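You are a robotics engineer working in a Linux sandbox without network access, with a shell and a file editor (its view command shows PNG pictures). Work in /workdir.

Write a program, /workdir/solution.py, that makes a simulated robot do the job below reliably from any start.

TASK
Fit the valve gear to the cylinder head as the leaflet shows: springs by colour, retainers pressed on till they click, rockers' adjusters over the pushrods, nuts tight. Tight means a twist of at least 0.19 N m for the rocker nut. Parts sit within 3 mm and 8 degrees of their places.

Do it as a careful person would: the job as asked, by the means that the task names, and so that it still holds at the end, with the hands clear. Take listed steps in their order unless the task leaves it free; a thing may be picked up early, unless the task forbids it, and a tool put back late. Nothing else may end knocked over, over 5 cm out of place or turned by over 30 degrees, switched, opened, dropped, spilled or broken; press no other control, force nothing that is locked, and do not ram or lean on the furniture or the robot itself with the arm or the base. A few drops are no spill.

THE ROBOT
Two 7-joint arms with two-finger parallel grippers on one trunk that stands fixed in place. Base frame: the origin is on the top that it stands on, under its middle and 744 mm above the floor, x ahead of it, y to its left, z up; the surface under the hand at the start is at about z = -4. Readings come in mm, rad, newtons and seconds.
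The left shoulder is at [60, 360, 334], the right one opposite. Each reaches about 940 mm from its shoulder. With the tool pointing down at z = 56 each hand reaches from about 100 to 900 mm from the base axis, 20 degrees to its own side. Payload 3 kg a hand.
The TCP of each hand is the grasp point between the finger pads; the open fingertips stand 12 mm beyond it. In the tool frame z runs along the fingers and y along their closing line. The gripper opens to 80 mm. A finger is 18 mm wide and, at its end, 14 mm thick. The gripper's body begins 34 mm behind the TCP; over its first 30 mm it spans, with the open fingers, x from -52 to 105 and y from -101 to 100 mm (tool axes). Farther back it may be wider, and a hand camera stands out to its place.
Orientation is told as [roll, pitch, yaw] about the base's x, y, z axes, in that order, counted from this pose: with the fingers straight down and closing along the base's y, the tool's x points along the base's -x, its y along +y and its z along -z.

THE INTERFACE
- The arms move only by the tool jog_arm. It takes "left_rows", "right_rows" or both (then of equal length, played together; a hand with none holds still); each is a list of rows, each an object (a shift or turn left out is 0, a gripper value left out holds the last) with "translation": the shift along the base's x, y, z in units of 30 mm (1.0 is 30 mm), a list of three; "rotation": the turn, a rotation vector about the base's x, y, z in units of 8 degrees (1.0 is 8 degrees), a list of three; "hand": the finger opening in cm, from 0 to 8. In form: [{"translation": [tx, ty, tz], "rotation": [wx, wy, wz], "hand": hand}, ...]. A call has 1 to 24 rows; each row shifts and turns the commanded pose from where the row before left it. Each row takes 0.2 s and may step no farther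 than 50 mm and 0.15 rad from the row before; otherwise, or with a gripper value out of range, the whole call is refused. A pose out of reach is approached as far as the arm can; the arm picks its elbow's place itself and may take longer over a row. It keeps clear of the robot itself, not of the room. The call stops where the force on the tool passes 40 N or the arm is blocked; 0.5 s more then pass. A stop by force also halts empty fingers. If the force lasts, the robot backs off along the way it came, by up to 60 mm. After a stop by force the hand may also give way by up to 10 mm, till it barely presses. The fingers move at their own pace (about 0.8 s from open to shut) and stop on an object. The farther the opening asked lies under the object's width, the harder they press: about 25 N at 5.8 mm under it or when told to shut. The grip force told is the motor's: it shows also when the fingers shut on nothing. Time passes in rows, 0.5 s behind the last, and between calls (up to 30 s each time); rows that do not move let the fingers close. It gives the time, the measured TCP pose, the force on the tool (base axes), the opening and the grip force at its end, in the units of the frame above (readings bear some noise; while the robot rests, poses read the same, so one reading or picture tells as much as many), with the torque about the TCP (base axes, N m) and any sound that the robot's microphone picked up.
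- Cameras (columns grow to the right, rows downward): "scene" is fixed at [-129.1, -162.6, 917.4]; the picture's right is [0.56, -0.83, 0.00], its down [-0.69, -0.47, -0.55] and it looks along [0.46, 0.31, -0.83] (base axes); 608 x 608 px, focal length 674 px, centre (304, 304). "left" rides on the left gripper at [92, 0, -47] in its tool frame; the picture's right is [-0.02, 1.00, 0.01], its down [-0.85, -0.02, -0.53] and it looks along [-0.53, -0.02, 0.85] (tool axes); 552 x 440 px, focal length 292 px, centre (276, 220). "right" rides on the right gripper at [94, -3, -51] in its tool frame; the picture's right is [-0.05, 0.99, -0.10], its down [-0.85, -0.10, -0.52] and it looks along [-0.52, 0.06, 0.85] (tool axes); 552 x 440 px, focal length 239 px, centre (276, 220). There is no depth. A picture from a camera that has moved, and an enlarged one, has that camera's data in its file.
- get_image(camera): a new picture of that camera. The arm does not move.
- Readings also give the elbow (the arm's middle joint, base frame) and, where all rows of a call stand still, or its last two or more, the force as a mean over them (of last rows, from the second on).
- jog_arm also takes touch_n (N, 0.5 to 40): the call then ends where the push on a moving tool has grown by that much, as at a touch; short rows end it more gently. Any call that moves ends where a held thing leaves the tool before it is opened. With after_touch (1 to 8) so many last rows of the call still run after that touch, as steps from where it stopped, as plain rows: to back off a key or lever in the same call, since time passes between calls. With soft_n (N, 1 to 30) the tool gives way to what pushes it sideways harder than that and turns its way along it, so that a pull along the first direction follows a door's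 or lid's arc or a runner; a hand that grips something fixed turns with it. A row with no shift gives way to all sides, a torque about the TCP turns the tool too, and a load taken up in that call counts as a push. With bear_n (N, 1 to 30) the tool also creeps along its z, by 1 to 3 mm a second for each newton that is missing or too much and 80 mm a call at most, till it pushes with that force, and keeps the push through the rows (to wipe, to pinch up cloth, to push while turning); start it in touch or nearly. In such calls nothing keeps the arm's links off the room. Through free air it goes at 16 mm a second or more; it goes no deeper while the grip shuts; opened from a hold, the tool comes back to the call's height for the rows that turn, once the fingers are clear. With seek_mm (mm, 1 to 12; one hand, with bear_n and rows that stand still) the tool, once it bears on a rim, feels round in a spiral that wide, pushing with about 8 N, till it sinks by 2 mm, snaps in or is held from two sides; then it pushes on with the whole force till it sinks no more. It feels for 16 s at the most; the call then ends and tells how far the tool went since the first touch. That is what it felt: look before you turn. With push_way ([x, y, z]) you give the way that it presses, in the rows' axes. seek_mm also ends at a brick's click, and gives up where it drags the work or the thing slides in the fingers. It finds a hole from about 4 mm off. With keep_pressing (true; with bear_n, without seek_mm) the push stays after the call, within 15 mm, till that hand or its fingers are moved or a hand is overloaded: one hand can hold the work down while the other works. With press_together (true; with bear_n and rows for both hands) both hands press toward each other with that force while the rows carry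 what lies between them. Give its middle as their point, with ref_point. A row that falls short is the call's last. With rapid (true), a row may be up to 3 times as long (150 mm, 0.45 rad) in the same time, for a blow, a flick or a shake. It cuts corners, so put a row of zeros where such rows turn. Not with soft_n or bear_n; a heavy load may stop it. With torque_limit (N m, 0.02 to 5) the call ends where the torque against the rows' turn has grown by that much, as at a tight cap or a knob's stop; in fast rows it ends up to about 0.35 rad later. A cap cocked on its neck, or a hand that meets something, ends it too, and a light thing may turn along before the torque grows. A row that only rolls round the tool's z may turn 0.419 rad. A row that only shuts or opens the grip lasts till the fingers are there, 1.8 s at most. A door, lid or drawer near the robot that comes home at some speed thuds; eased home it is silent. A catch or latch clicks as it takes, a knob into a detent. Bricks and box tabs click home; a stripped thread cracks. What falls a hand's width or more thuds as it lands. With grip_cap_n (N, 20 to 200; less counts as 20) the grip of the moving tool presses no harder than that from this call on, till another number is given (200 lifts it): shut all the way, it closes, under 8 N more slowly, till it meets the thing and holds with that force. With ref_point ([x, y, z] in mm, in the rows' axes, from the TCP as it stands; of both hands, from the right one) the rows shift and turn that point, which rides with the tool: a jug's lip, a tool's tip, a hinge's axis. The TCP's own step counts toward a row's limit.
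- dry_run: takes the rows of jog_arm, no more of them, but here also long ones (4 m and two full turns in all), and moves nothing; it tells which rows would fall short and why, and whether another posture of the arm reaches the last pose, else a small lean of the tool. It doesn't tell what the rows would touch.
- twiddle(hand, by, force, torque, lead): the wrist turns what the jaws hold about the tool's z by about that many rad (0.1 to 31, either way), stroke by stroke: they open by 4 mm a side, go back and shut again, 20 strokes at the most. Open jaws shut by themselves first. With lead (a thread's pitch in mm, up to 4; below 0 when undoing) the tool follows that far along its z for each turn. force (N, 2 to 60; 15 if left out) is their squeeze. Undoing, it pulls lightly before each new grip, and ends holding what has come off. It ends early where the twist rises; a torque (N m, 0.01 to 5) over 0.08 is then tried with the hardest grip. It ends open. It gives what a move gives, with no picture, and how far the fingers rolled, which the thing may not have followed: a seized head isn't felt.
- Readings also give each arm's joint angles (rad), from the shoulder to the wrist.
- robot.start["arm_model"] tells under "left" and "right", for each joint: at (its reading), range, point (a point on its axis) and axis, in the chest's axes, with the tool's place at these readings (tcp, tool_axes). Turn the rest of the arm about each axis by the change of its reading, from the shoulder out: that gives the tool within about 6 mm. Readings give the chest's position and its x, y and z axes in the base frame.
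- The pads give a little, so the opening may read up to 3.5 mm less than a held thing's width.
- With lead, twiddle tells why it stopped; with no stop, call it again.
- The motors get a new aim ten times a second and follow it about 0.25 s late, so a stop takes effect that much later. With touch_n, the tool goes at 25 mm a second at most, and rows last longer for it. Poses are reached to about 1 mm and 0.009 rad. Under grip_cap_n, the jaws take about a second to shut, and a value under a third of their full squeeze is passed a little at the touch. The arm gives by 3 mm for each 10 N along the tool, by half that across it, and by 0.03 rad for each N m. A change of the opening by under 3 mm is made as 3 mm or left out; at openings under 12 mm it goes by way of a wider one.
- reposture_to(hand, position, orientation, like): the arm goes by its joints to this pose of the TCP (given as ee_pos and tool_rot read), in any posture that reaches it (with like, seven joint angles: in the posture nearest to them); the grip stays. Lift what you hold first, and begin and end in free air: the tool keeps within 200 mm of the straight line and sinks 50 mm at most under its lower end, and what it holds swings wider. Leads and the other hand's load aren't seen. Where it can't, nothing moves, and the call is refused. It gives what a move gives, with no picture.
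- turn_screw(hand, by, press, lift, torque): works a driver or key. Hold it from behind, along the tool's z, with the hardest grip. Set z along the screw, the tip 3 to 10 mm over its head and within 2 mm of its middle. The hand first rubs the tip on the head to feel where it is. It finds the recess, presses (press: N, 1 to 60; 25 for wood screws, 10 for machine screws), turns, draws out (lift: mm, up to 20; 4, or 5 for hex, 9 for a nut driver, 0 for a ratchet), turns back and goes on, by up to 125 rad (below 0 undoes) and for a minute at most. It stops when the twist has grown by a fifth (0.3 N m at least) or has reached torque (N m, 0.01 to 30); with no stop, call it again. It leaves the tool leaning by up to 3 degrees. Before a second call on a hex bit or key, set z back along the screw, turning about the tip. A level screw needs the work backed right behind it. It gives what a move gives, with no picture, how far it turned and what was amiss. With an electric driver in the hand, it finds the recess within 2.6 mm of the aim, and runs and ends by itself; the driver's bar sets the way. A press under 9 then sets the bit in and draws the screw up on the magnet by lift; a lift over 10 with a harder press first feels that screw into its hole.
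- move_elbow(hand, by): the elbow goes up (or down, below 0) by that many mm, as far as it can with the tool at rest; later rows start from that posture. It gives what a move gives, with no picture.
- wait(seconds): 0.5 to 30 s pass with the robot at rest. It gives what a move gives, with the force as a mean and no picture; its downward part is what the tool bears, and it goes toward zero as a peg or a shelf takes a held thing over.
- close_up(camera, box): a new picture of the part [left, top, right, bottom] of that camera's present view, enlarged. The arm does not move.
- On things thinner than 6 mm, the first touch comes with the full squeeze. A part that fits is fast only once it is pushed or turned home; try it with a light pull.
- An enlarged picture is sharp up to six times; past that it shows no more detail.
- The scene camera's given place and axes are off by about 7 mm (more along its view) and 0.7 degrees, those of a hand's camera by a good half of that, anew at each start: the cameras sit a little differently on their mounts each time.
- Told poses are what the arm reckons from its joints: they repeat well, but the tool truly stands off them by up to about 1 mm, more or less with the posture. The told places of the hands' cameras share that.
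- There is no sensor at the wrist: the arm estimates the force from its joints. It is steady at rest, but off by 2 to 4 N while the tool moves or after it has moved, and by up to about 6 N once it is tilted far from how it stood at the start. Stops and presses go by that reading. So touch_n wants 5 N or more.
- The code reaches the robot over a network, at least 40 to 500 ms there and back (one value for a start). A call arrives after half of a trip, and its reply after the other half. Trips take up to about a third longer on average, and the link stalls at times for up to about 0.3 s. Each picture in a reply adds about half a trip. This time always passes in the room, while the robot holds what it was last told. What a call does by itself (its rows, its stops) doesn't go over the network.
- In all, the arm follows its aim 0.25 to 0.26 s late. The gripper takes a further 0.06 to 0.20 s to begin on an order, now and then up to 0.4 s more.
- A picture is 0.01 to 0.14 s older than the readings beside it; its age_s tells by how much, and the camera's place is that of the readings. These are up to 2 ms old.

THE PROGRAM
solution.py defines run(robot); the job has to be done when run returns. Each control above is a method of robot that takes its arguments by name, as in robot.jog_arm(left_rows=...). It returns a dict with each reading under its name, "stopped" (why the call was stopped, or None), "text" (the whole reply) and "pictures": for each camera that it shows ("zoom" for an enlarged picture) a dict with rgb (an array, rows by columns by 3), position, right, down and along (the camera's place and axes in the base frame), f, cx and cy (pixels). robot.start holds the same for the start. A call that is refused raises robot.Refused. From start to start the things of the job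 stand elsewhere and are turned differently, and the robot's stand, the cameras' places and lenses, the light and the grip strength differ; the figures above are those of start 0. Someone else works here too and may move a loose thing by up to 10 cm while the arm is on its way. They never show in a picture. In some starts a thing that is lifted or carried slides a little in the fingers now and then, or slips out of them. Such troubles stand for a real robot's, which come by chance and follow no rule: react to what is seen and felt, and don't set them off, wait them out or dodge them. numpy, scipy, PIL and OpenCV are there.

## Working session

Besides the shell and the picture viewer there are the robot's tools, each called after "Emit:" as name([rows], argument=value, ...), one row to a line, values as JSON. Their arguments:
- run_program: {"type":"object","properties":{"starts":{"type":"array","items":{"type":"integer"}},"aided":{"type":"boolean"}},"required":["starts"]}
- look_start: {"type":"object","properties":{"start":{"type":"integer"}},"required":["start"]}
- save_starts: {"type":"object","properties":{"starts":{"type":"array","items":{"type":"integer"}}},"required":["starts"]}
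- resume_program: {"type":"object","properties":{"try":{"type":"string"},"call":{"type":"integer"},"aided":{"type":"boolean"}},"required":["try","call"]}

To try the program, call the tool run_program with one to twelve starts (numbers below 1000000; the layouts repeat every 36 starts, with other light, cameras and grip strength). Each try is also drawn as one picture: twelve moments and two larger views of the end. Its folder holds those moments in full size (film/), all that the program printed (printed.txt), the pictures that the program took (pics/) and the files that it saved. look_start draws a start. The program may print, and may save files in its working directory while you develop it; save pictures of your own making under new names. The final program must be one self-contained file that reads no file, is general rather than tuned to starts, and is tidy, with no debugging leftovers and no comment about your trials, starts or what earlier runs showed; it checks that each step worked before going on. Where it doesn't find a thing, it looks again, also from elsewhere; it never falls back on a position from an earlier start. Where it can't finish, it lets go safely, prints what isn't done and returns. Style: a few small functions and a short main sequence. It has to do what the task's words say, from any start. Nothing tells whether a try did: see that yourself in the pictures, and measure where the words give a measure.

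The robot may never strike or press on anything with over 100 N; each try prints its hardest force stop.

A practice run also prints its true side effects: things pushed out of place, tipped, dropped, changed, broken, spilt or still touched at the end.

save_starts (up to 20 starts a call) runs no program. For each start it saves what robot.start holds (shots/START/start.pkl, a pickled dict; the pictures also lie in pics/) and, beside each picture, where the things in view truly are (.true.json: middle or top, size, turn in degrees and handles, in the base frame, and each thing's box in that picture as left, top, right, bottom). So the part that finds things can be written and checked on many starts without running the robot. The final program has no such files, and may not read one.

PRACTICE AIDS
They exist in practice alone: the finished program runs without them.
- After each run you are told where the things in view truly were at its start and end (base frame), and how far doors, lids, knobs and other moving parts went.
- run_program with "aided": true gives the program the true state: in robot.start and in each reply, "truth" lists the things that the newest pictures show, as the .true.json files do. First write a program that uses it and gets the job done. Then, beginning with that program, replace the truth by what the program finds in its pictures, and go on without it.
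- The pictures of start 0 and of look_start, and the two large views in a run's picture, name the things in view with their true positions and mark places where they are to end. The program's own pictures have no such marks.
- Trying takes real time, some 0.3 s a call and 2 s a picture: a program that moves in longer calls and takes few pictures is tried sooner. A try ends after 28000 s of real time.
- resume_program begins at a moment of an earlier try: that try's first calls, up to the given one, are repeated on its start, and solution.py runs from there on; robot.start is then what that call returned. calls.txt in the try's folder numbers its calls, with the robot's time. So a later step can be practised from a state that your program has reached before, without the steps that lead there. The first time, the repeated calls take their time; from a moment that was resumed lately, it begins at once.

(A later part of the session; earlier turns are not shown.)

```bash
cd /workdir; cat src/h_work.py
```

```text
# ---------------------------------------------------------------- taking parts and setting them down

def withdraw(bench, arm, rise=50):
    """Takes the hand back up to the lane."""
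    lane, hover, near = route(bench, arm, arm.aim, rise)
    if distance(arm.aim, lane) > 3 or norm(turn_between(arm.aim, lane)) > 0.05:
        arm.jog(paced([arm.aim, near], 10))
        arm.go(hover, lane)


def approach(bench, arm, goal, target=None):
    """Brings the hand high above the goal, in a posture from which it can get there."""
    lane, hover, near = route(bench, arm, goal)
    arm.failures.append((goal, 8))
    bench.use(arm)
    arm.travel(lane)
    for cost, posture in ranked_postures(bench, arm, goal, bench.obstacles(target)):
        if cost < np.inf:
            arm.adopt(posture)
            verdict = arm.rehearse([hover, near, goal])
            if "short" not in verdict:
                return arm.go(hover)
            if "another posture" not in verdict:
                break
    arm.failures.append((goal, 30))
    raise Trouble("the place was out of reach")


def sighted(bench, part, *views):
    return fit_part(part.kind, bench.shapes, part.pose, views, sway=0.12 * (part.kind == "rocker" or part.lean > 0.1))


def disown(bench, part, view):
    bench.loose.remove(part)
    bench.find_parts([view])
    if bench.is_vacant(part.pose):
        bench.mistaken.append(part)
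    raise Trouble("the part was not where it had been seen")


def adapted(bench, grip):
    """The grip, shifted to where its part has been seen last."""
    def change(other):
        return distance(grip.held.pose, other.held.pose) + 30 * norm(turn_between(grip.hand, other.hand))

    best = min(grips(bench, grip.part), key=lambda other: change(other) + 0.2 * other.cost, default=None)
    if not best or change(best) > 9 or abs(best.held.lean - grip.held.lean) > 0.4:
        raise Trouble("the part lies otherwise than planned")
    return best


def check_part(bench, arm, part):
    """Makes sure that the part is still there. Gives the view."""
    view = bench.look(arm)
    seen = sighted(bench, part, view)
    log('recheck', part.kind, part.place, seen.place, round(seen.lean, 2), round(seen.merit, 2))  # dev
    if seen.merit < 0.3 or norm((seen.place - part.place)[:2]) > 6:
        disown(bench, part, view)
    return view


def home_in(bench, arm, grip):
    """Checks from high above and from close by how the part lies. Gives the grip that suits it."""
    part, above = grip.part, check_part(bench, arm, grip.part)
    if part.kind == "rocker" or part.lean > 0.1:
        views = [above] + part.views
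        seen = settle(sighted(bench, part, *views), bench.shapes, views)
        log('settled', seen.place, round(seen.lean, 2), round(seen.merit, 2))  # dev
        part.pose, part.views = seen.follow(part).pose, seen.views
    arm.go(arm.above(adapted(bench, grip).hand, 32), step=20, touch_n=12)
    near = bench.look(arm)
    seen = sighted(bench, part, above, near)
    check = sighted(bench, seen, near)
    log('near', seen.place, round(seen.lean, 2), round(seen.merit, 2), round(check.merit, 2), 'q', arm.joints)  # dev
    if check.views and check.merit < 0.22:
        disown(bench, part, near)
    if seen.views:
        bench.ground(seen)
    log('grounded', seen.place)  # dev
    part.pose = seen.follow(part).pose
    return adapted(bench, grip)


def seize(bench, arm, grip):
    """Goes down on the part, shuts the fingers and lifts it."""
    arm.feel(arm.above(grip.hand, 5), 2, 7)
    if not arm.lower(grip.hand[2, 3], 2):
        if distance(arm.pose, grip.hand) > 3.5:
            raise Trouble("the fingers met something")
        arm.rise(0.8)
    opening = arm.gap
    if not arm.open(0):
        arm.rise(1.5)
        arm.open(0)
    bench.loose = [part for part in bench.loose if part is not grip.part]
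    log('gap', arm.gap, round(grip.span, 1), round(grip.width, 1), arm.pose[:3, 3] - grip.hand[:3, 3])  # dev
    if not max(grip.span - 12, 5) < arm.gap < grip.width + 3:
        arm.open(opening)
        raise Trouble("the grip missed")
    arm.held = grip.held.at(frame(apply(inv(arm.pose), grip.hand[:3, 3]) * (1, 0, 1)) @ grip.held.pose)
    arm.sure = abs(arm.gap + 1 - grip.span) < 3
    withdraw(bench, arm, 32)
    sight_held(bench, arm)


def search(bench, kind=None):
    """Looks for a part that has gone astray: first under the hand, then all over the bench."""
    if bench.lacks_part:
        bench.find_parts([bench.look(bench.active)])
    if bench.lacks_part:
        bench.survey()
    if kind and not any(part.kind == kind for part in bench.loose):
        bench.mistaken = []
        bench.survey()


def drag(bench, arm, goal, shift, part):
    """Draws a part out of a tight spot with the shut fingertips, and looks where it has come to lie."""
    log('DRAG', part.kind, arm.side, part.place, 'by', shift[:3, 3], 'hand', goal[:3, 3], goal[:3, 2])  # dev
    arm.open(0)
    approach(bench, arm, goal, part)
    check_part(bench, arm, part)
    arm.go(arm.above(goal, 15), step=20, touch_n=12)
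    arm.lower(goal[2, 3] - 5, 9)
    pressed = shifted(z=-1.5) @ arm.aim
    arm.follow([pressed, shift @ pressed], 2, touch_n=15)
    bench.loose.remove(part)
    arm.rise(25)
    arm.go(route(bench, arm, arm.aim)[1])
    bench.find_parts([bench.look(arm)])


def pick(bench, seat, parts):
    """Takes the part that is easiest to get. Where all are hard to get, one is drawn into the open instead."""
    plan = plan_pick(bench, seat, parts)
    if plan[0] > 6 * REGRIP:
        cost, *way = plan_drag(bench, seat, parts)
        log('drag?', round(plan[0], 1), round(cost, 1))  # dev
        if cost + REGRIP < plan[0]:
            return drag(bench, *way)
    if plan[0] == np.inf:
        bench.counted = np.inf
    arm, goal, gap, grip = chosen(plan)
    log('PICK', seat, arm.side, grip.part.place, 'lean', round(grip.part.lean, 2), 'hand z', goal[:3, 2], 'gap', round(gap), 'held', grip.held.place, round(grip.held.lean, 2))  # dev
    arm.open(gap)
    approach(bench, arm, goal, grip.part)
    grip = home_in(bench, arm, grip)
    arm.go(arm.above(grip.hand, 24), step=8)
    seize(bench, arm, grip)
    arm.failures.pop()


def sight_held(bench, arm):
    """Updates how the part lies in the fingers. Gives the view, with the part among its screens."""
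    if not arm.held:
        raise Trouble("the part slipped out of the fingers")
    view, shape, axes = bench.look(arm), bench.shapes[arm.held.kind], abs(arm.held.pose[:3, :3].T)
    spread, fits = np.r_[axes @ (1.5, 0.2, 3), axes @ (0.005, 0.08, 0.005)], []
    tilts = [0] if arm.held.kind == "pushrod" else (0, 0.3, -0.3, 0.6, -0.6)
    for slip, tilt in itertools.product((0, 4, -4.5, 8, -9, 12), tilts):
        if abs(slip) > 4 and max(support for _, support in fits) > 0.5:
            break
        start = view.hand @ frame(-(6 + slip) * UP, (0, tilt, 0)) @ shifted(z=6) @ arm.held.pose
        pose, support = fit(shape, start, [view], spread, [10, 7, 5, 4, 3, 2])
        fits.append((pose, support - 0.15 * abs(tilt) - 0.12 * (abs(slip) > 4)))
    pose, support = max(fits, key=lambda f: f[1])
    if support > 0.25:
        arm.held.pose = inv(view.hand) @ pose
    arm.sure &= support > 0.3
    log('held', (inv(view.hand) @ pose)[:3, 3], (inv(view.hand) @ pose)[:3, 2], np.array([fits[0][1], support]))  # dev
    return view.but(screens=view.screens + [(shape, pose)])


def check_spot(bench, arm, place):
    spot, view = drum(*place[:2], 14, bench.board, bench.board), sight_held(bench, arm)
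    log('spot', colour_share("mat", spot, [view]), view.shows(spot).mean())  # dev
    if view.shows(spot).mean() > 0.4 and colour_share("mat", spot, [view]) < 0.3:
        bench.bare = bench.bare[norm(bench.bare - spot.mean(0), axis=1) > 25]
        raise Trouble("the spot on the mat was not free")


def set_down(bench, arm, seat):
    """Stands the held part on a free spot of the mat and looks at how it has come to rest."""
    _, goal = chosen(plan_drop(bench, resting_hands(bench, arm, seat), arm.gap))
    lane, hover, near = route(bench, arm, goal, 15)
    part = arm.held.at(goal @ arm.held.pose)
    log('SET DOWN', seat, part.place, round(part.lean, 2))  # dev
    approach(bench, arm, goal)
    check_spot(bench, arm, part.place)
    arm.go(near, step=20, touch_n=12)
    arm.feel(shifted(z=-4) @ goal, 2, 5)
    arm.failures.pop()
    seat.rests.append(part.place)
    arm.open(arm.gap + 10)
    arm.go(arm.aim @ shifted(z=14), shifted(z=25) @ arm.aim @ shifted(z=22), step=5)
    views = [bench.look(arm)]
    arm.go(hover)
    views.append(bench.look(arm))
    upright = frame(part.place) @ squared(part, UP)
    upright = shifted(z=bench.board - apply(upright, bench.shapes[seat.kind].corners)[:, 2].min()) @ upright
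    seen = settle(fit_part(seat.kind, bench.shapes, upright, views), bench.shapes, views)
    log('rests', seen.place, round(seen.lean, 2), round(seen.merit, 2))  # dev
    known = len(bench.loose)
    if seen.merit > LIKELY:
        bench.ground(seen)
        bench.loose.append(seen)
    else:
        bench.find_parts(views[1:])
    for found in bench.loose[known:]:
        found.follow(part)
    arm.go(lane)


# ---------------------------------------------------------------- fitting

def aligned(bench, arm, seat):
    """The hand's pose that has the part in its seat, by one picture of both the part and the head."""
    if not bench.track_head(sight_held(bench, arm)):
        bench.counted = np.inf
        raise Trouble("the head was not where it had been seen")
    if arm.held.lean > 0.27:
        raise Trouble("the part has tilted in the fingers")
    yaw = 0 if seat.step == "rocker" else yaw_of(inv(bench.head) @ arm.pose @ arm.held.pose)
    return bench.seated(seat).pose @ turned(z=yaw) @ inv(arm.held.pose)


def thread_on(bench, arm, seat, play):
    """One try at lowering the held part onto its seat. Tells whether it got there, or was lost on the way."""
    goal, entry, slack = aligned(bench, arm, seat), seat.entry * bench.scale, seat.slack * bench.scale
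    arm.go(shifted(z=entry + 4) @ goal, step=4)
    arm.lower(goal[2, 3] - 10, slack + 10)
    log('short', arm.pose[:3, 3] - goal[:3, 3])  # dev
    if arm.held and arm.pose[2, 3] - goal[2, 3] > slack:
        arm.wriggle(play)
        arm.lower(goal[2, 3] - 10, slack + 10)
        log('sought', arm.pose[:3, 3] - goal[:3, 3])  # dev
    if arm.held:
        sight_held(bench, arm)
        log('miss', apply(arm.pose, arm.held.place) - bench.seated(seat).place, 'q', arm.joints)  # dev
        if not bench.is_home(seat, arm.pose @ arm.held.pose):
            arm.go(shifted(z=entry + 9) @ goal, step=6)
            return False
    return True


def insert(bench, arm, seat):
    """Puts the held part on its seat and lets it go."""
    arm.sure = arm.clicked = False
    _, goal = chosen(plan_drop(bench, fitting_hands(bench, arm, seat, arm.held), arm.gap))
    log('INSERT', seat, arm.side, goal[:3, 3])  # dev
    approach(bench, arm, goal)
    goal, seat.yaw = aligned(bench, arm, seat), yaw_of(goal)
    arm.go(shifted(z=seat.entry * bench.scale + 9) @ goal, step=20, touch_n=12)
    if not any(thread_on(bench, arm, seat, play) for play in (1, 1.7, 2.4)):
        raise Trouble("the part would not go on")
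    arm.failures.pop()
    if seat.step == "nut" and arm.held:
        run_down(bench, arm, seat)
    elif arm.held:
        arm.open(arm.gap + 8)
    arm.rise(22)


def over_seat(bench, seat, height):
    """The upright hand with its fingertips this high above the seated part's middle."""
    return frame(bench.seated(seat).place + (height + 12) * UP, seat.yaw * UP)


def is_seen_home(bench, arm, seat):
    above = over_seat(bench, seat, (82 - seat.place[2]) * bench.scale + 14)
    arm.rise(above[2, 3] - arm.aim[2, 3])
    arm.travel(above)
    view = bench.look(arm)
    bench.track_head(view)
    seated, shape = bench.seated(seat), bench.shapes["rod top" if seat.step == "pushrod" else seat.kind]
    pose, support = max((fit(shape, shifted(z=z) @ seated.pose, [view], [1, 1, 1, 0.03, 0.03, 0.02], [6, 4, 3, 2, 2])
                         for z in np.arange(0, seat.slack, 3)), key=lambda f: f[1])
    log('confirm', seat, pose[:3, 3] - seated.place, pose[:3, 2], round(support, 2))  # dev
    return support > 0.5 and bench.is_home(seat, pose)


def touch_top(bench, arm, seat, start=9):
    """Sets the fingertips on the part, either side of its hole. Gives its height above its seat."""
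    top, gap = bench.shapes[seat.kind].solids[0][:, 2].max(), {"pushrod": 0, "nut": 17.5 * bench.scale}.get(seat.step, 13)
    above = over_seat(bench, seat, top + start)
    arm.rise(above[2, 3] - arm.aim[2, 3])
    if abs(arm.gap - gap) > 2:
        arm.open(gap)
    arm.travel(above)
    arm.lower(above[2, 3] - start - 6, 10)
    log('top', arm.pose[:3, 3] - over_seat(bench, seat, top)[:3, 3])  # dev
    return arm.pose[2, 3] - above[2, 3] + start


def take_back(bench, arm, seat, part):
    height = part.place[2] - bench.seated(seat).place[2]
    grip = Grip(bench, part, over_seat(bench, seat, HOLD[seat.kind] * bench.scale + height), 0)
    arm.rise(8)
    arm.open(grip.width + 10)
    seize(bench, arm, grip)


def check_by_touch(bench, arm, seat):
    """Feels whether the part is down on its seat. One that has stuck higher up is taken off again."""
    height = touch_top(bench, arm, seat, seat.entry * bench.scale + 9)
    if height < -4:
        seat.yaw = None
        raise Trouble("the part was not on its seat")
    if height > seat.slack * bench.scale + 1:
        take_back(bench, arm, seat, Part(seat.kind, shifted(z=height - 2.5) @ bench.seated(seat).pose))
        raise Trouble("the part had stuck above its seat")


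def click_home(bench, arm, seat):
    """Presses the retainer down with the fingertips. Tells whether it has clicked."""
    for force in (27, 32):
        if not arm.clicked:
            arm.feel(shifted(z=-18) @ arm.aim, 1, force)
            log('pressed', arm.pose[2, 3] - over_seat(bench, seat, 4.5 * bench.scale)[2, 3], arm.clicked)  # dev
    return arm.clicked


def straddle(bench, arm, seat):
    start = over_seat(bench, seat, 1.5)
    arm.roll(arm.wrist(start) - arm.wrist(arm.aim))
    arm.go(start, step=5, touch_n=12)


def run_down(bench, arm, seat):
    """Spins the nut down its thread, stroke by stroke, till it stops."""
    stroke = max(free_stroke(bench, arm, over_seat(bench, seat, 1.5)), 0.6)
    if not arm.held or arm.held.lean > 0.06 or abs(arm.held.place[0]) > 2:
        arm.open(25 * bench.scale + 12)
    for _ in range(int(48 / stroke)):
        if not arm.held:
            straddle(bench, arm, seat)
        arm.held = None
        if arm.twiddle(stroke, 1.2 * bench.scale):
            return


def grind_tight(bench, arm, seat):
    """Twists the nut by its top. A hand that drifts bears on one spot only, so it is tilted off that spot."""
    if abs(touch_top(bench, arm, seat)) > 3:
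        return False
    top, tilt, stops = frame((*bench.seated(seat).place[:2], arm.pose[2, 3]), seat.yaw * UP), np.zeros(2), 0
    for n, torque in enumerate(TIGHT * np.linspace(1.3, 1, 12)):
        met, drift = arm.grind(top @ turned(z=-0.13 * (n % 3)) @ turned(*tilt), 25 / bench.scale, torque)
        log('twist', f'{"S" * met}({drift[0]:.1f},{drift[1]:.1f})')  # dev
        nut_yaw(bench, arm, seat)  # dev
        tilt, stops = np.clip(tilt - 0.004 * drift, -0.05, 0.05), stops + met
        if stops == 3:
            break
    return stops > 0


def tighten(bench, arm, seat):
    """Tells whether the nut has come tight. Where the pads slip on its side, the fingertips finish it from above."""
    run_down(bench, arm, seat)
    straddle(bench, arm, seat)
    nut_yaw(bench, arm, seat)  # dev
    met = [arm.wrench(share * TIGHT) for share in (1.25, 1.25, 1)]
    log('twist', 'W' + ''.join(str(int(m)) for m in met))  # dev
    nut_yaw(bench, arm, seat)  # dev
    return all(met) or grind_tight(bench, arm, seat) or any(met)


def secure(bench, arm, seat):
    """Checks that the part is on its seat, and fastens it. A retainer that does not click is upside down."""
    if not is_seen_home(bench, arm, seat) or seat.step == "retainer":
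        check_by_touch(bench, arm, seat)
    fasten = {"retainer": click_home, "nut": tighten}.get(seat.step)
    if fasten and not fasten(bench, arm, seat):
        seat.setbacks += 1
        if seat.setbacks < 3:
            if seat.step == "retainer":
                take_back(bench, arm, seat, Part(seat.kind, bench.seated(seat).pose @ turned(x=np.pi), sided=True))
            raise Trouble(f"{seat} did not come fast")
        print(f"Not done: {seat} is on its seat, but may not be fast.")
    bench.record(bench.fitted + [seat])


# ---------------------------------------------------------------- the job

def advance(bench, seat):
    """Takes the next step toward filling the seat. Tells whether it is filled."""
    arm = bench.active
    if not arm.held and seat.yaw is not None:
        secure(bench, arm, seat)
        return True
    seat.yaw = None
    withdraw(bench, arm)
    if not arm.held:
        search(bench, seat.kind)
        rate_seat(bench, seat)
        pick(bench, seat, bench.loose)
    elif arm.held.kind != seat.kind:
        set_down(bench, arm, Seat(arm.held.kind, 0))
    elif arm.sure and fitting_cost(arm, seat, arm.held) < handover_cost(seat) + 3:
        insert(bench, arm, seat)
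    else:
        set_down(bench, arm, seat)
    return False


def make_way(bench, seats):
    """Moves a part that the gear on these seats would hem in. Tells whether none is left."""
    withdraw(bench, bench.active)
    if bench.active.held:
        set_down(bench, bench.active, Seat(bench.active.held.kind, 0))
    search(bench)
    for seat, part in hemmed_in(bench, seats):
        pick(bench, seat, [part])
        return False
    return True


def persist(action, tries, bench, subject):
    """Repeats an action till it is done, or till looking round no longer helps. Tells whether it got done."""
    bench.surveys = 0
    for arm in bench.arms:
        arm.failures = arm.failures[-8:]
    for _ in range(tries):
        try:
            if action(bench, subject):
                return True
        except (Trouble, bench.active.robot.Refused) as trouble:
            if bench.surveys > 6:
                break
            print(f"Trying again, as {trouble}.")
    return False


def fill(bench, seat):
    if not persist(advance, 32, bench, seat):
        raise Trouble(f"{seat} could not be fitted")


def prepare(bench):
    for arm in bench.arms:
        raised = shifted(z=max(330 - arm.aim[2, 3], 0)) @ arm.aim
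        arm.go(raised, shifted(x=min(450 - raised[0, 3], 0)) @ raised)
    for _ in range(3):
        try:
            return bench.measure()
        except Trouble as trouble:
            print(f"Looking again, as {trouble}.")
    raise Trouble("the bench could not be made out")


def stand_clear(bench):
    arm = bench.active
    if bench.shapes:
        withdraw(bench, arm)
    if arm.held:
        set_down(bench, arm, Seat(arm.held.kind, 0))
    arm.park()


def run(robot):
    bench = Bench(robot)
    try:
        prepare(bench)
        for step in STEPS:
            seats = [Seat(colour if step == "spring" else step, n) for n, colour in enumerate(bench.colours)]
            persist(make_way, 8, bench, seats)
            for seat in seats:
                fill(bench, seat)
    except (Trouble, robot.Refused) as trouble:
        left = list(itertools.product(STEPS, range(1, 5)))[len(bench.fitted):]
        print(f"Stopped, as {trouble}. Not done:", ", ".join(f"{step} {n}" for step, n in left))
    try:
        stand_clear(bench)
    except (Trouble, robot.Refused) as trouble:
        print(f"The hand could not be parked: {trouble}")
```

```bash
cd /workdir; cat src/f_bench.py; cat dev/wrap.py; cat dev/mk.py; cat dev/f.sh
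```

```text
# ---------------------------------------------------------------- the bench

LIKELY, SURE = 0.4, 0.62
# The nearest that the wall behind the bench can be, in the axes of the mat.
WALL = [(700 - 0.05 * abs(y), y, z) for y in range(-780, 790, 30) for z in range(0, 500, 30)]
# The room that the arms leave round their feet and round the camera's post between them.
FEET = np.vstack([lathe(60, y, (np.interp(z, (72, 100), (100, 80)), z), sides=60) for y in (-354, 354) for z in range(0, 280, 9)]
                 + [lathe(0, 0, (60, z)) for z in range(0, 150, 14)]
                 + [lathe(-0.16 * z, -0.2 * z, (43, 130 + z), sides=12) for z in range(0, 600, 25)])


class Seat:
    """A part's place on the head."""

    def __init__(self, kind, station):
        self.kind, self.step, self.station = kind, kind.split()[-1], station
        y, z, self.entry, self.slack = STEPS[self.step]
        self.place = np.array([STATIONS[station], y, z])
        self.yaw, self.setbacks, self.costs, self.rests = None, 0, {}, []

    def __str__(self):
        return f"{self.kind} {self.station + 1}"


class Bench:
    """What is known of the head, the loose parts and the things that stand round them."""

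    def __init__(self, robot):
        self.arms = [Arm(robot, "left"), Arm(robot, "right")]
        self.active, self.scale, self.head = None, 1.0, np.eye(4)
        self.body, self.shapes = Shape(head_solids(), 4), {}
        self.fitted, self.loose, self.mistaken, self.colours = [], [], [], []
        self.counted, self.surveys, self.shifts = 0, 0, itertools.cycle((0, 50, -40))
        self.leaflet = self.cloths = self.rack = self.mat = self.bare = self.wall = np.zeros((0, 3))

    @property
    def board(self):
        return self.head[2, 3] - DECK * self.scale

    @property
    def lane(self):
        """The height at which a hand and its load pass over everything."""
        return self.head[2, 3] + 122 * self.scale + 28

    @property
    def lacks_part(self):
        return len(self.loose + self.fitted) < self.counted

    def use(self, arm):
        for other in self.arms:
            if other is not arm:
                other.park()
        self.active = arm
        arm.relax()

    def corrected(self, arm, view):
        return view.but(pose=view.pose @ arm.mount, rgb=view.rgb * arm.gain, screens=view.screens + [(self.body, self.head)])

    def look(self, arm):
        return self.corrected(arm, arm.picture())

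    def sweep(self, arm, shift):
        """Pictures from straight above the arm's half of the bench. The wrist keeps off a wall that may run askew."""
        self.use(arm)
        arm.open(0)
        views = []
        for n, y in enumerate(np.add((530, 380, 230, 80), shift)):
            for x in (335, min(455, 500 - 0.27 * y))[::(-1) ** n]:
                arm.travel(frame((x, arm.sign * y, 260 + shift / 2), (0, 0.55, 0)))
                views.append(arm.picture())
        return views

    def circle(self, arm, place):
        """Pictures of one place from all round."""
        self.use(arm)
        arm.open(80)
        above = arm.pushed_out(frame((*place[:2], 195)), 330)
        poses, views = [above @ turned(z=arm.easy_yaw(place) + arm.sign * wrist) for wrist in (2.25, 0.75, -0.75, -2.25)], []
        arm.travel(arm.drawn_in(poses[0]))
        arm.relax(0.5)
        for pose in poses:
            arm.travel(pose)
            views.append(arm.picture())
        return views

    def find_head(self, views):
        """The head's likeliest pose, with its size, and the view that shows it."""
        bare = Shape(head_solids(), 4)
        found = [(*fit(bare, guess, [view], [5, 5, 0, 0, 0, 0.05], [6, 4, 3, 2]), view)
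                 for view in views for guess in head_guesses(view)]
        pose, support, view = max(found, key=lambda f: f[1], default=(None, 0, None))
        log('find_head', support)  # dev
        if support < 0.5:
            raise Trouble("the cylinder head was not found")
        return pose, view

    def calibrate(self, arm, views, guess, eye):
        """Finds how the arm's camera sits and what it takes for grey. Gives the head's pose, with its size."""
        close = self.circle(arm, guess[:3, 3])
        pads = Shape([box(-9, 9, a * s, b * s, -9.8, 5.5) for s in (-1, 1) for a, b in ((40, 49), (49, 54))], 1)
        tries = []
        for start in (shifted(z=z) for z in (-7, 0, 7)):
            moved = [view.but(pose=view.pose @ start, screens=[]) for view in close]
            rough = start @ calibrate(pads, [view.hand for view in close], moved, [3, 3, 4] + [0] * 8, np.geomspace(20, 3, 8))[1]
            moved = [view.but(pose=view.pose @ rough) for view in views + close]
            for grow in (0.96, 1, 1.04):
                poses = [eye @ frame(scale=grow) @ inv(eye) @ guess] * len(moved)
                support, mount, pose = calibrate(self.body, poses, moved, [2, 2, 3] + [0.007] * 3 + [5, 5, 8, 0.02, 0.03],
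                                                 [16, 16, 12, 12, 8, 6, 4, 3, 2, 2, 2])
                tries.append((support, rough @ mount, pose))
        support, arm.mount, pose = max(tries, key=lambda t: t[0])
        log('calibrate', arm.side, np.array([t[0] for t in tries]), arm.mount[:3, 3], pose[:3, 3], norm(pose[:3, 0]))  # dev
        if support < 0.48:
            raise Trouble("the cylinder head could not be measured")
        deck = apply(pose, [(x, y, 0.5) for x in range(-104, 105, 13) for y in range(-40, 53, 13)])
        moved = [view.but(pose=view.pose @ arm.mount, screens=view.screens + [(self.body, pose)]) for view in views + close]
        greys = [view.colours(view.pixels(deck))[view.shows(deck)] for view in moved]
        arm.gain = np.float32(138 / np.mean([np.median(grey, 0) for grey in greys if len(grey) > 20], 0))
        return pose

    def measure(self):
        """Finds the head, calibrates both cameras on it and takes stock of the bench."""
        shift = next(self.shifts)
        views = {arm: self.sweep(arm, shift) for arm in self.arms}
        guess, view = self.find_head(sum(views.values(), []))
        poses = [self.calibrate(arm, views[arm], guess, view.pose) for arm in self.arms[::-1]]
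        self.scale = np.mean([norm(pose[:3, 0]) for pose in poses])
        self.head = frame(poses[-1][:3, 3], yaw_of(poses[-1]) * UP)
        self.shapes = part_shapes(self.scale)
        self.record([])
        self.take_stock([self.corrected(arm, view) for arm in self.arms for view in views[arm]])

    def survey(self):
        """Looks over the whole bench again, from other places than the last time."""
        self.surveys += 1
        arms, shift = sorted(self.arms, key=lambda arm: arm is not self.active), next(self.shifts)
        views = [(arm, view) for arm in arms for view in self.sweep(arm, shift)]
        near = sorted((self.corrected(*pair) for pair in views), key=lambda view: distance(view.pose, self.head))[:4]
        if not self.track_head(*near):
            raise Trouble("the cylinder head was not found")
        self.take_stock([self.corrected(*pair) for pair in views])

    def take_stock(self, views):
        self.find_mat(views)
        table = self.board - BOARD
        self.leaflet = bulk(views, "paper", table, 290)
        self.cloths = np.vstack([bulk(views, kind, table, 115) for kind in ("red cloth", "blue cloth")])
        self.loose = []
        self.find_parts(views)
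        self.counted = len(self.loose + self.fitted)
        racked = [part for part in self.loose if part.kind == "pushrod" and part.place[2] > self.board + 36 * self.scale]
        self.rack = np.vstack([self.rack] + [drum(*rod.place[:2], 26, self.board, self.board + 21 * self.scale) for rod in racked])
        if not self.fitted:
            self.colours = [max(("red spring", "blue spring"), key=lambda kind: colour_share(kind, label, views))
                            for label in (self.on_head(box(x - 8.5, x + 8.5, -54, -49, 0.5, 0.6)) for x in STATIONS)]
        log('stock', self.colours, *[f'\n   {p.kind} {p.place} lean {p.lean:.2f} merit {p.merit:.2f}' for p in self.loose])  # dev

    def find_mat(self, views):
        """Notes points all over the mat, those of them that lie bare, and the wall that runs along it."""
        grid = np.array(list(itertools.product(range(100, 600, 6), range(-630, 630, 6), [self.board])))
        green = sum((likeness(view.colours(view.pixels(grid)), "mat") > 0.4) & view.shows(grid) for view in views)
        if (green > 1).sum() < 1000:
            raise Trouble("the mat was not found")
        self.bare = grid[green > 1]
        middle, size, angle = cv2.minAreaRect(np.float32(self.bare[:, :2]))
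        sides = [np.linspace(-length / 2, length / 2, int(length / 5) + 2) for length in size]
        self.mat = apply(frame((*middle, self.board), np.radians(angle) * UP), list(itertools.product(*sides, [0])))
        self.wall = apply(turned(z=np.radians((angle + 45) % 90 - 45)), WALL)

    def find_parts(self, views):
        """Adds the missing parts to the loose ones: first those that are sure, then the best of the doubtful ones."""
        doubtful = []
        for kind in ("red spring", "blue spring", "nut", "rocker", "retainer", "pushrod"):
            for part in self.candidates(kind, views):
                if part.merit > SURE:
                    self.admit(part)
                else:
                    doubtful.append(part)
        for part in sorted(doubtful, key=lambda part: -part.merit):
            self.admit(part)

    def candidates(self, kind, views):
        """Likely parts of one kind, for as long as any are missing."""
        guesses = [(*guess, view.pose[:3, 3]) for view in views if self.is_missing(kind)
                   for guess in part_guesses(view, kind, self.shapes[kind], self.board)]
        tried = []
        for cover, pose, eye in sorted(guesses, key=lambda guess: -guess[0]):
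            if not self.is_missing(kind) or len(tried) > 120:
                break
            if self.is_vacant(pose) and sum(distance(pose, other) < 12 for other in tried) < 3:
                tried.append(pose)
                ray, rises = eye - pose[:3, 3], {0, -BOARD, max(self.highest_rest(kind, pose) - 7, 0)}
                part = max((fit_part(kind, self.shapes, frame(rise * ray / ray[2]) @ pose, views) for rise in rises),
                           key=lambda rival: rival.merit)
                if part.merit > (0.2 if cover > 0.5 else 0.27):
                    part = settle(part, self.shapes, part.views)
                if part.merit > LIKELY and self.is_resting(part):
                    yield part

    def admit(self, part):
        if self.is_missing(part.kind) and self.is_vacant(part.pose):
            self.ground(part)
            self.loose.append(part)
            log('found', part.kind, part.place, round(part.merit, 2))  # dev

    def is_missing(self, kind):
        return sum(known.kind == kind for known in self.fitted + self.loose) < (2 if "spring" in kind else 4)

    def is_vacant(self, pose):
        place = pose[:3, 3]
        taken = [norm(self.points(part) - place, axis=1).min() < 11 for part in self.loose + self.mistaken]
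        in_head = (abs(apply(inv(self.head), place)[:2] / self.scale - (0, 3)) < (126, 65)).all()
        return in_work_area(place) and not (any(taken) or in_head or (norm(self.leaflet[:, :2] - place[:2], axis=1) < 8).any())

    def highest_rest(self, kind, pose):
        """How far above the mat a part may rest. A pushrod may stand in the rack or on top of it."""
        by_rack = (norm(self.rack[:, :2] - pose[:2, 3], axis=1) < 30).any()
        return (22 * self.scale if by_rack else 7) * (kind == "pushrod")

    def is_resting(self, part):
        return -BOARD - 10 < self.points(part)[:, 2].min() - self.board < max(10, self.highest_rest(part.kind, part.pose) + 3)

    def ground(self, part):
        """Slides a part along the line of sight till it neither floats nor sinks into the mat or the table."""
        from_mat = norm(self.mat[:, :2] - part.place[:2], axis=1)
        reach = np.ptp(self.points(part)[:, :2], axis=0).max() / 2 + 8 if abs(np.sin(2 * part.lean)) > 0.2 else 10
        high = self.board - BOARD * (from_mat.min() > reach) + self.highest_rest(part.kind, part.pose)
        low = self.board - BOARD * (norm(self.mat[from_mat < reach + from_mat.min()].mean(0)[:2] - part.place[:2]) > 2)
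        bottom, ray = self.points(part)[:, 2].min(), part.views[0].pose[:3, 3] - part.place
        part.pose = frame((np.clip(bottom, low - 1, high + 1) - bottom) * ray / ray[2]) @ part.pose

    def points(self, part):
        return apply(part.pose, np.vstack([self.shapes[part.kind].points[::4], self.shapes[part.kind].corners]))

    def obstacles(self, target=None):
        """A tree of points on all that an arm must keep clear of, when it goes for the target."""
        clouds = [FEET, self.leaflet, self.rack, self.wall, apply(self.head, self.body.points)]
        clouds += [self.points(part) for part in self.loose if part is not target]
        if target and self.points(target)[:, 2].min() < self.board - 5:
            clouds.append(self.mat[norm(self.mat - target.place, axis=1) < 180] - 1.5 * UP)
        points = np.vstack(clouds)
        return cKDTree(points[np.unique((points / 3).round(), axis=0, return_index=True)[1]])

    def floor_under(self, hand):
        return self.board - BOARD * (hand[2, 3] < self.board + 11)

    def on_head(self, points):
        return apply(self.head, self.scale * np.asarray(points))

    def seated(self, seat):
        return Part(seat.kind, self.head @ frame(self.scale * seat.place))

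    def is_home(self, seat, pose):
        miss = pose[:3, 3] - self.seated(seat).place
        return norm(miss[:2]) < 2.8 and miss[2] < seat.slack * self.scale and Part(seat.kind, pose).lean < 0.2

    def record(self, fitted):
        self.fitted = fitted
        solids = head_solids() + [solid + seat.place for seat in fitted for solid in SOLIDS[seat.kind]]
        self.body = Shape([self.scale * solid for solid in solids], 3)

    def track_head(self, *views):
        """Updates the head's pose, also if it has been moved. Tells whether the views show it."""
        def fitted(guess):
            return fit(self.body, guess, views, [2, 2, 1, 0, 0, 0.01], [8, 6, 4, 3, 2, 2])

        views = [view.but(screens=[screen for screen in view.screens if screen[0] is not self.body]) for view in views]
        pose, support = fitted(self.head)
        if support < 0.52:
            guesses = [frame(guess[:3, 3], yaw_of(guess) * UP) for view in views for guess in head_guesses(view, self.head[2, 3])]
            guesses += [shifted(x, y) @ self.head for x in (-7, 0, 7) for y in (-7, 0, 7)]
            pose, support = fitted(max(map(fitted, guesses), key=lambda f: f[1])[0])
        log('head', pose[:3, 3], round(yaw_of(pose), 4), round(support, 2))  # dev
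        if support > 0.35:
            self.head = pose
        return support > 0.35




# ======== dev recorder (not part of the final program)
import pickle as _pk, time as _tm, traceback as _tb, builtins as _bi
_real_run = run
_LOG = None
def log(*a):
    if _LOG: _bi.print(*a, file=_LOG, flush=True)
class _Rec:
    def __init__(s, robot):
        s._r = robot; s.start = robot.start; s.Refused = robot.Refused; s.n = 0
        s.f = open('replies.pkl', 'wb'); s.save('start', {}, robot.start)
    def save(s, name, k, o):
        d = dict(o); d['pictures'] = {c: {a: b for a, b in p.items() if a != 'rgb'} for c, p in (o.get('pictures') or {}).items()}
        _pk.dump((s.n, name, k, d), s.f); s.f.flush()
    def __getattr__(s, name):
        def call(**k):
            if s.n > 2400: raise RuntimeError('dev cap: calls')
            try:
                o = getattr(s._r, name)(**k)
            except s._r.Refused as e:
                s.n += 1; s.save(name, k, {'refused': str(e)}); log(f'  #{s.n} {name} REFUSED {e}'); raise
            s.n += 1; s.save(name, k, o)
            h = k.get('hand') or k.get('camera') or ('left' if 'left_rows' in k else 'right')
            extra = [l[:150] for l in o['text'].split('\n') if not l.startswith(('left_', 'right_', 'chest', 'time_s', 'left joints', 'right joints'))]
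            kk = {a: b for a, b in k.items() if not a.endswith('_rows') and a not in ('hand', 'camera')}
            if h + '_ee_pos' in o and name != 'get_image':
                log(f"  #{s.n} {name[:3]} {h[0]} t={o['time_s']} {kk or ''} {o[h+'_ee_pos']} {o[h+'_tool_rot']} F{o[h+'_wrist_force']} Tz{o[h+'_torque'][2]} g{o[h+'_finger_gap']}/{o[h+'_grasp_force']}", *extra)
            else:
                log(f'  #{s.n} {name} {h[0]}', *(extra if name == 'dry_run' else []))
            if h + '_ee_pos' in o: s.last = o
            if name == 'get_image' and o.get('truth') and _KIND and h != 'scene' and s.last[h + '_finger_gap'] > 3:
                T = [t for t in o['truth'] if _NAMES.get(t['name']) == _KIND[-1]]
                T = sorted(T, key=lambda t: norm(np.subtract(t['centre'], s.last[h + '_ee_pos'])[:2]))[:1]
                log('     TRUE', *[(t['centre'], t['yaw'], t['tilt']) for t in T])
            return o
        return call
def run(robot):
    global _LOG
    _LOG = open('log.txt', 'w'); np.set_printoptions(precision=2, suppress=True, linewidth=200)
    said = []
    def pr(*a):
        log('PRINT', *a); said.append((len(_KIND), a[0]))
        if a[0].startswith(('Stopped', 'Not done')): _bi.print(a[0])
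        if said.count(said[-1]) > 5: raise RuntimeError('dev cap: ' + a[0])
    globals()['print'] = pr
    try:
        _real_run(_Rec(robot))
    except Exception:
        log(_tb.format_exc()); _bi.print('CRASH', _tb.format_exc().split('\n')[-2])
    log('cpu', _tm.process_time())

_KIND = []
_NAMES = {'red valve spring':'red spring','blue valve spring':'blue spring','spring retainer':'retainer','rocker nut':'nut','pushrod':'pushrod','rocker arm':'rocker'}
_fill, _prepare = fill, prepare
def fill(b, seat):
    if any((f.step, f.station) == (seat.step, seat.station) for f in b.fitted): return
    skip = '_ONLY' in globals() and not _ONLY(b, seat)
    if skip and _KIND: return
    _KIND.append(seat.kind); n = b.arms[0].robot.n
    log('=====', seat, 'call', n, 't', b.active.reply['time_s'])
    d = {k: getattr(b, k) for k in ('head', 'scale', 'leaflet', 'cloths', 'rack', 'mat', 'bare', 'wall', 'colours', 'counted')}
    d.update(loose=[(p.kind, p.pose, p.merit) for p in b.loose], fitted=[(f.kind, f.step, f.station) for f in b.fitted], active=b.arms.index(b.active), call=n, **{a.side: (a.mount, a.gain) for a in b.arms})
    _pk.dump(d, open(f'state_{seat.step}{seat.station + 1}.pkl', 'wb'))
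    if len(_KIND) == 1: _pk.dump(d, open('cal.pkl', 'wb'))
    if not skip: _fill(b, seat)
def prepare(b):
    if '_STATE' not in globals(): return _prepare(b)
    import base64, zlib
    d = _pk.loads(zlib.decompress(base64.b64decode(_STATE))); vars(b).update(d)
    b.loose = [Part(*p) for p in d['loose']]; b.active = b.arms[d['active']]; b.shapes = part_shapes(b.scale); b.record([Seat(f[0], f[2]) for f in d['fitted']])
    for a in b.arms: a.mount, a.gain = d[a.side]
_stand_clear = stand_clear
def stand_clear(b):
    _stand_clear(b)
    r = b.arms[0].robot; c = r.start['pictures'].get('scene') or r.get_image(camera='scene')['pictures']['scene']
    for name, P in (('leaflet', b.leaflet[b.leaflet[:, 2] < 240]), ('end', apply(b.head, b.body.corners))):
        if (name == 'end') == bool(b.fitted) and len(P):
            q = (P - c['position']) @ np.c_[c['right'], c['down'], c['along']]; px = np.clip(q[:, :2] / q[:, 2:] * c['f'] + (c['cx'], c['cy']), 0, 607)
            cv2.imwrite(name + '.png', r.close_up(camera='scene', box=[*px.min(0).astype(int).tolist(), *px.max(0).astype(int).tolist()])['pictures']['zoom']['rgb'][..., ::-1])
def nut_yaw(b, arm, seat):
    r = arm.robot
    if not r.start.get('truth'): return
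    c = r.start['pictures'].get('scene') or r.get_image(camera='scene')['pictures']['scene']; P = b.seated(seat).place
    o = r.close_up(camera=arm.side, box=[100, 200, 450, 439])
    log('NUT', *[(t['centre'][2], t['yaw']) for t in o.get('truth') or [] if t['name'] == 'rocker nut' and norm(np.subtract(t['centre'], P)[:2]) < 9])
# mk.py [RUN STATE [only-expression]] -> dev solution.py
import sys,glob,zlib,base64,pickle
s=''.join(open(f).read() for f in sorted(glob.glob('/workdir/src/*.py')))+open('/workdir/dev/wrap.py').read()
a=sys.argv[1:]
if a and a[0]!='-':
    b=open(f'/workdir/runs/{a[0]}/state_{a[1]}.pkl','rb').read(); print('call',pickle.loads(b)['call'])
    s+=f'_STATE = {base64.b64encode(zlib.compress(b))!r}\n'
if len(a)>2: s+=f'_ONLY = lambda b, seat: {a[2]}\n'
open('/workdir/solution.py','w').write(s)
import re,ast,builtins
src=''.join(open(f).read() for f in sorted(glob.glob('/workdir/src/*.py')))
have=set(re.findall(r'def (\w+)',src))|{n.attr for n in ast.walk(ast.parse(src)) if isinstance(n,ast.Attribute) and isinstance(n.ctx,ast.Store)}|{'KEEP_OUT','PARKED'}
for o,at in set(re.findall(r'\b(bench|arm|seat|part|grip|view|self|held|active|seen)\.(\w+)',src)):
    if at not in have: print('LINT attr',o,at)
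T=ast.parse(src); names=set(dir(builtins))|{'log','trouble'}
for n in ast.walk(T):
    if isinstance(n,ast.Name) and isinstance(n.ctx,ast.Store): names.add(n.id)
    if isinstance(n,(ast.FunctionDef,ast.ClassDef)): names.add(n.name)
    if isinstance(n,ast.arg): names.add(n.arg)
    if isinstance(n,ast.alias): names.add(n.asname or n.name)
for n in {n.id for n in ast.walk(T) if isinstance(n,ast.Name)}-names: print('LINT name',n)
import symtable
top=symtable.symtable(src,'s','exec'); G={x.get_name() for x in top.get_symbols() if x.is_assigned() or x.is_imported()}|set(dir(builtins))|{'log','trouble'}
def walk(t):
    for x in t.get_symbols():
        if x.is_global() and x.get_name() not in G: print('LINT global',t.get_name(),x.get_name())
    for c in t.get_children(): walk(c)
walk(top)
for d in runs/$1*; do grep -an 'stopped' $d/log.txt | grep -av 'as much as was asked\|torque\|twist\|left the tool' | cut -c1-${2:-300} | sed "s|^|${d#runs/} |"; done
```

```bash
cd /workdir; ls runs | tail -30; ls runs/049*105 | head; head -30 runs/049*105/calls.txt; cat runs/049*105/printed.txt
```

```text
044_start46
044_start49
044_start50
044_start52
044_start53
044_start63
044_start65
045_start46
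045_start50
046_start40
046_start42
046_start45
046_start46
046_start51
046_start54
046_start55
046_start56
047_start57
047_start58
047_start59
047_start60
048_start59
049_start100
049_start101
049_start102
049_start103
049_start104
049_start105
049_start106
049_start107
calls.txt
film
film.png
pics
printed.txt
solution.py
1 1.5 s jog_arm
2 2.6 s jog_arm
3 5.7 s jog_arm
4 7.9 s reposture_to
5 9.9 s jog_arm
6 11.8 s jog_arm
7 15.5 s jog_arm
8 15.9 s get_image
9 17.3 s jog_arm
10 17.7 s get_image
11 20.0 s jog_arm
12 20.4 s get_image
13 22.8 s jog_arm
14 23.2 s get_image
15 26.1 s jog_arm
16 26.6 s get_image
17 28.5 s jog_arm
18 28.9 s get_image
19 31.1 s jog_arm
20 31.6 s get_image
21 33.7 s jog_arm
22 34.1 s get_image
23 39.2 s jog_arm
24 41.3 s reposture_to
25 43.6 s reposture_to
26 45.5 s jog_arm
27 47.8 s jog_arm
28 48.2 s get_image
29 49.5 s jog_arm
30 50.0 s get_image
Trying again, as the part slipped out of the fingers.
Trying again, as no free way was found.
Trying again, as no free way was found.
Trying again, as no free way was found.
Stopped, as rocker 4 could not be fitted. Not done: rocker 4, nut 1, nut 2, nut 3, nut 4
```

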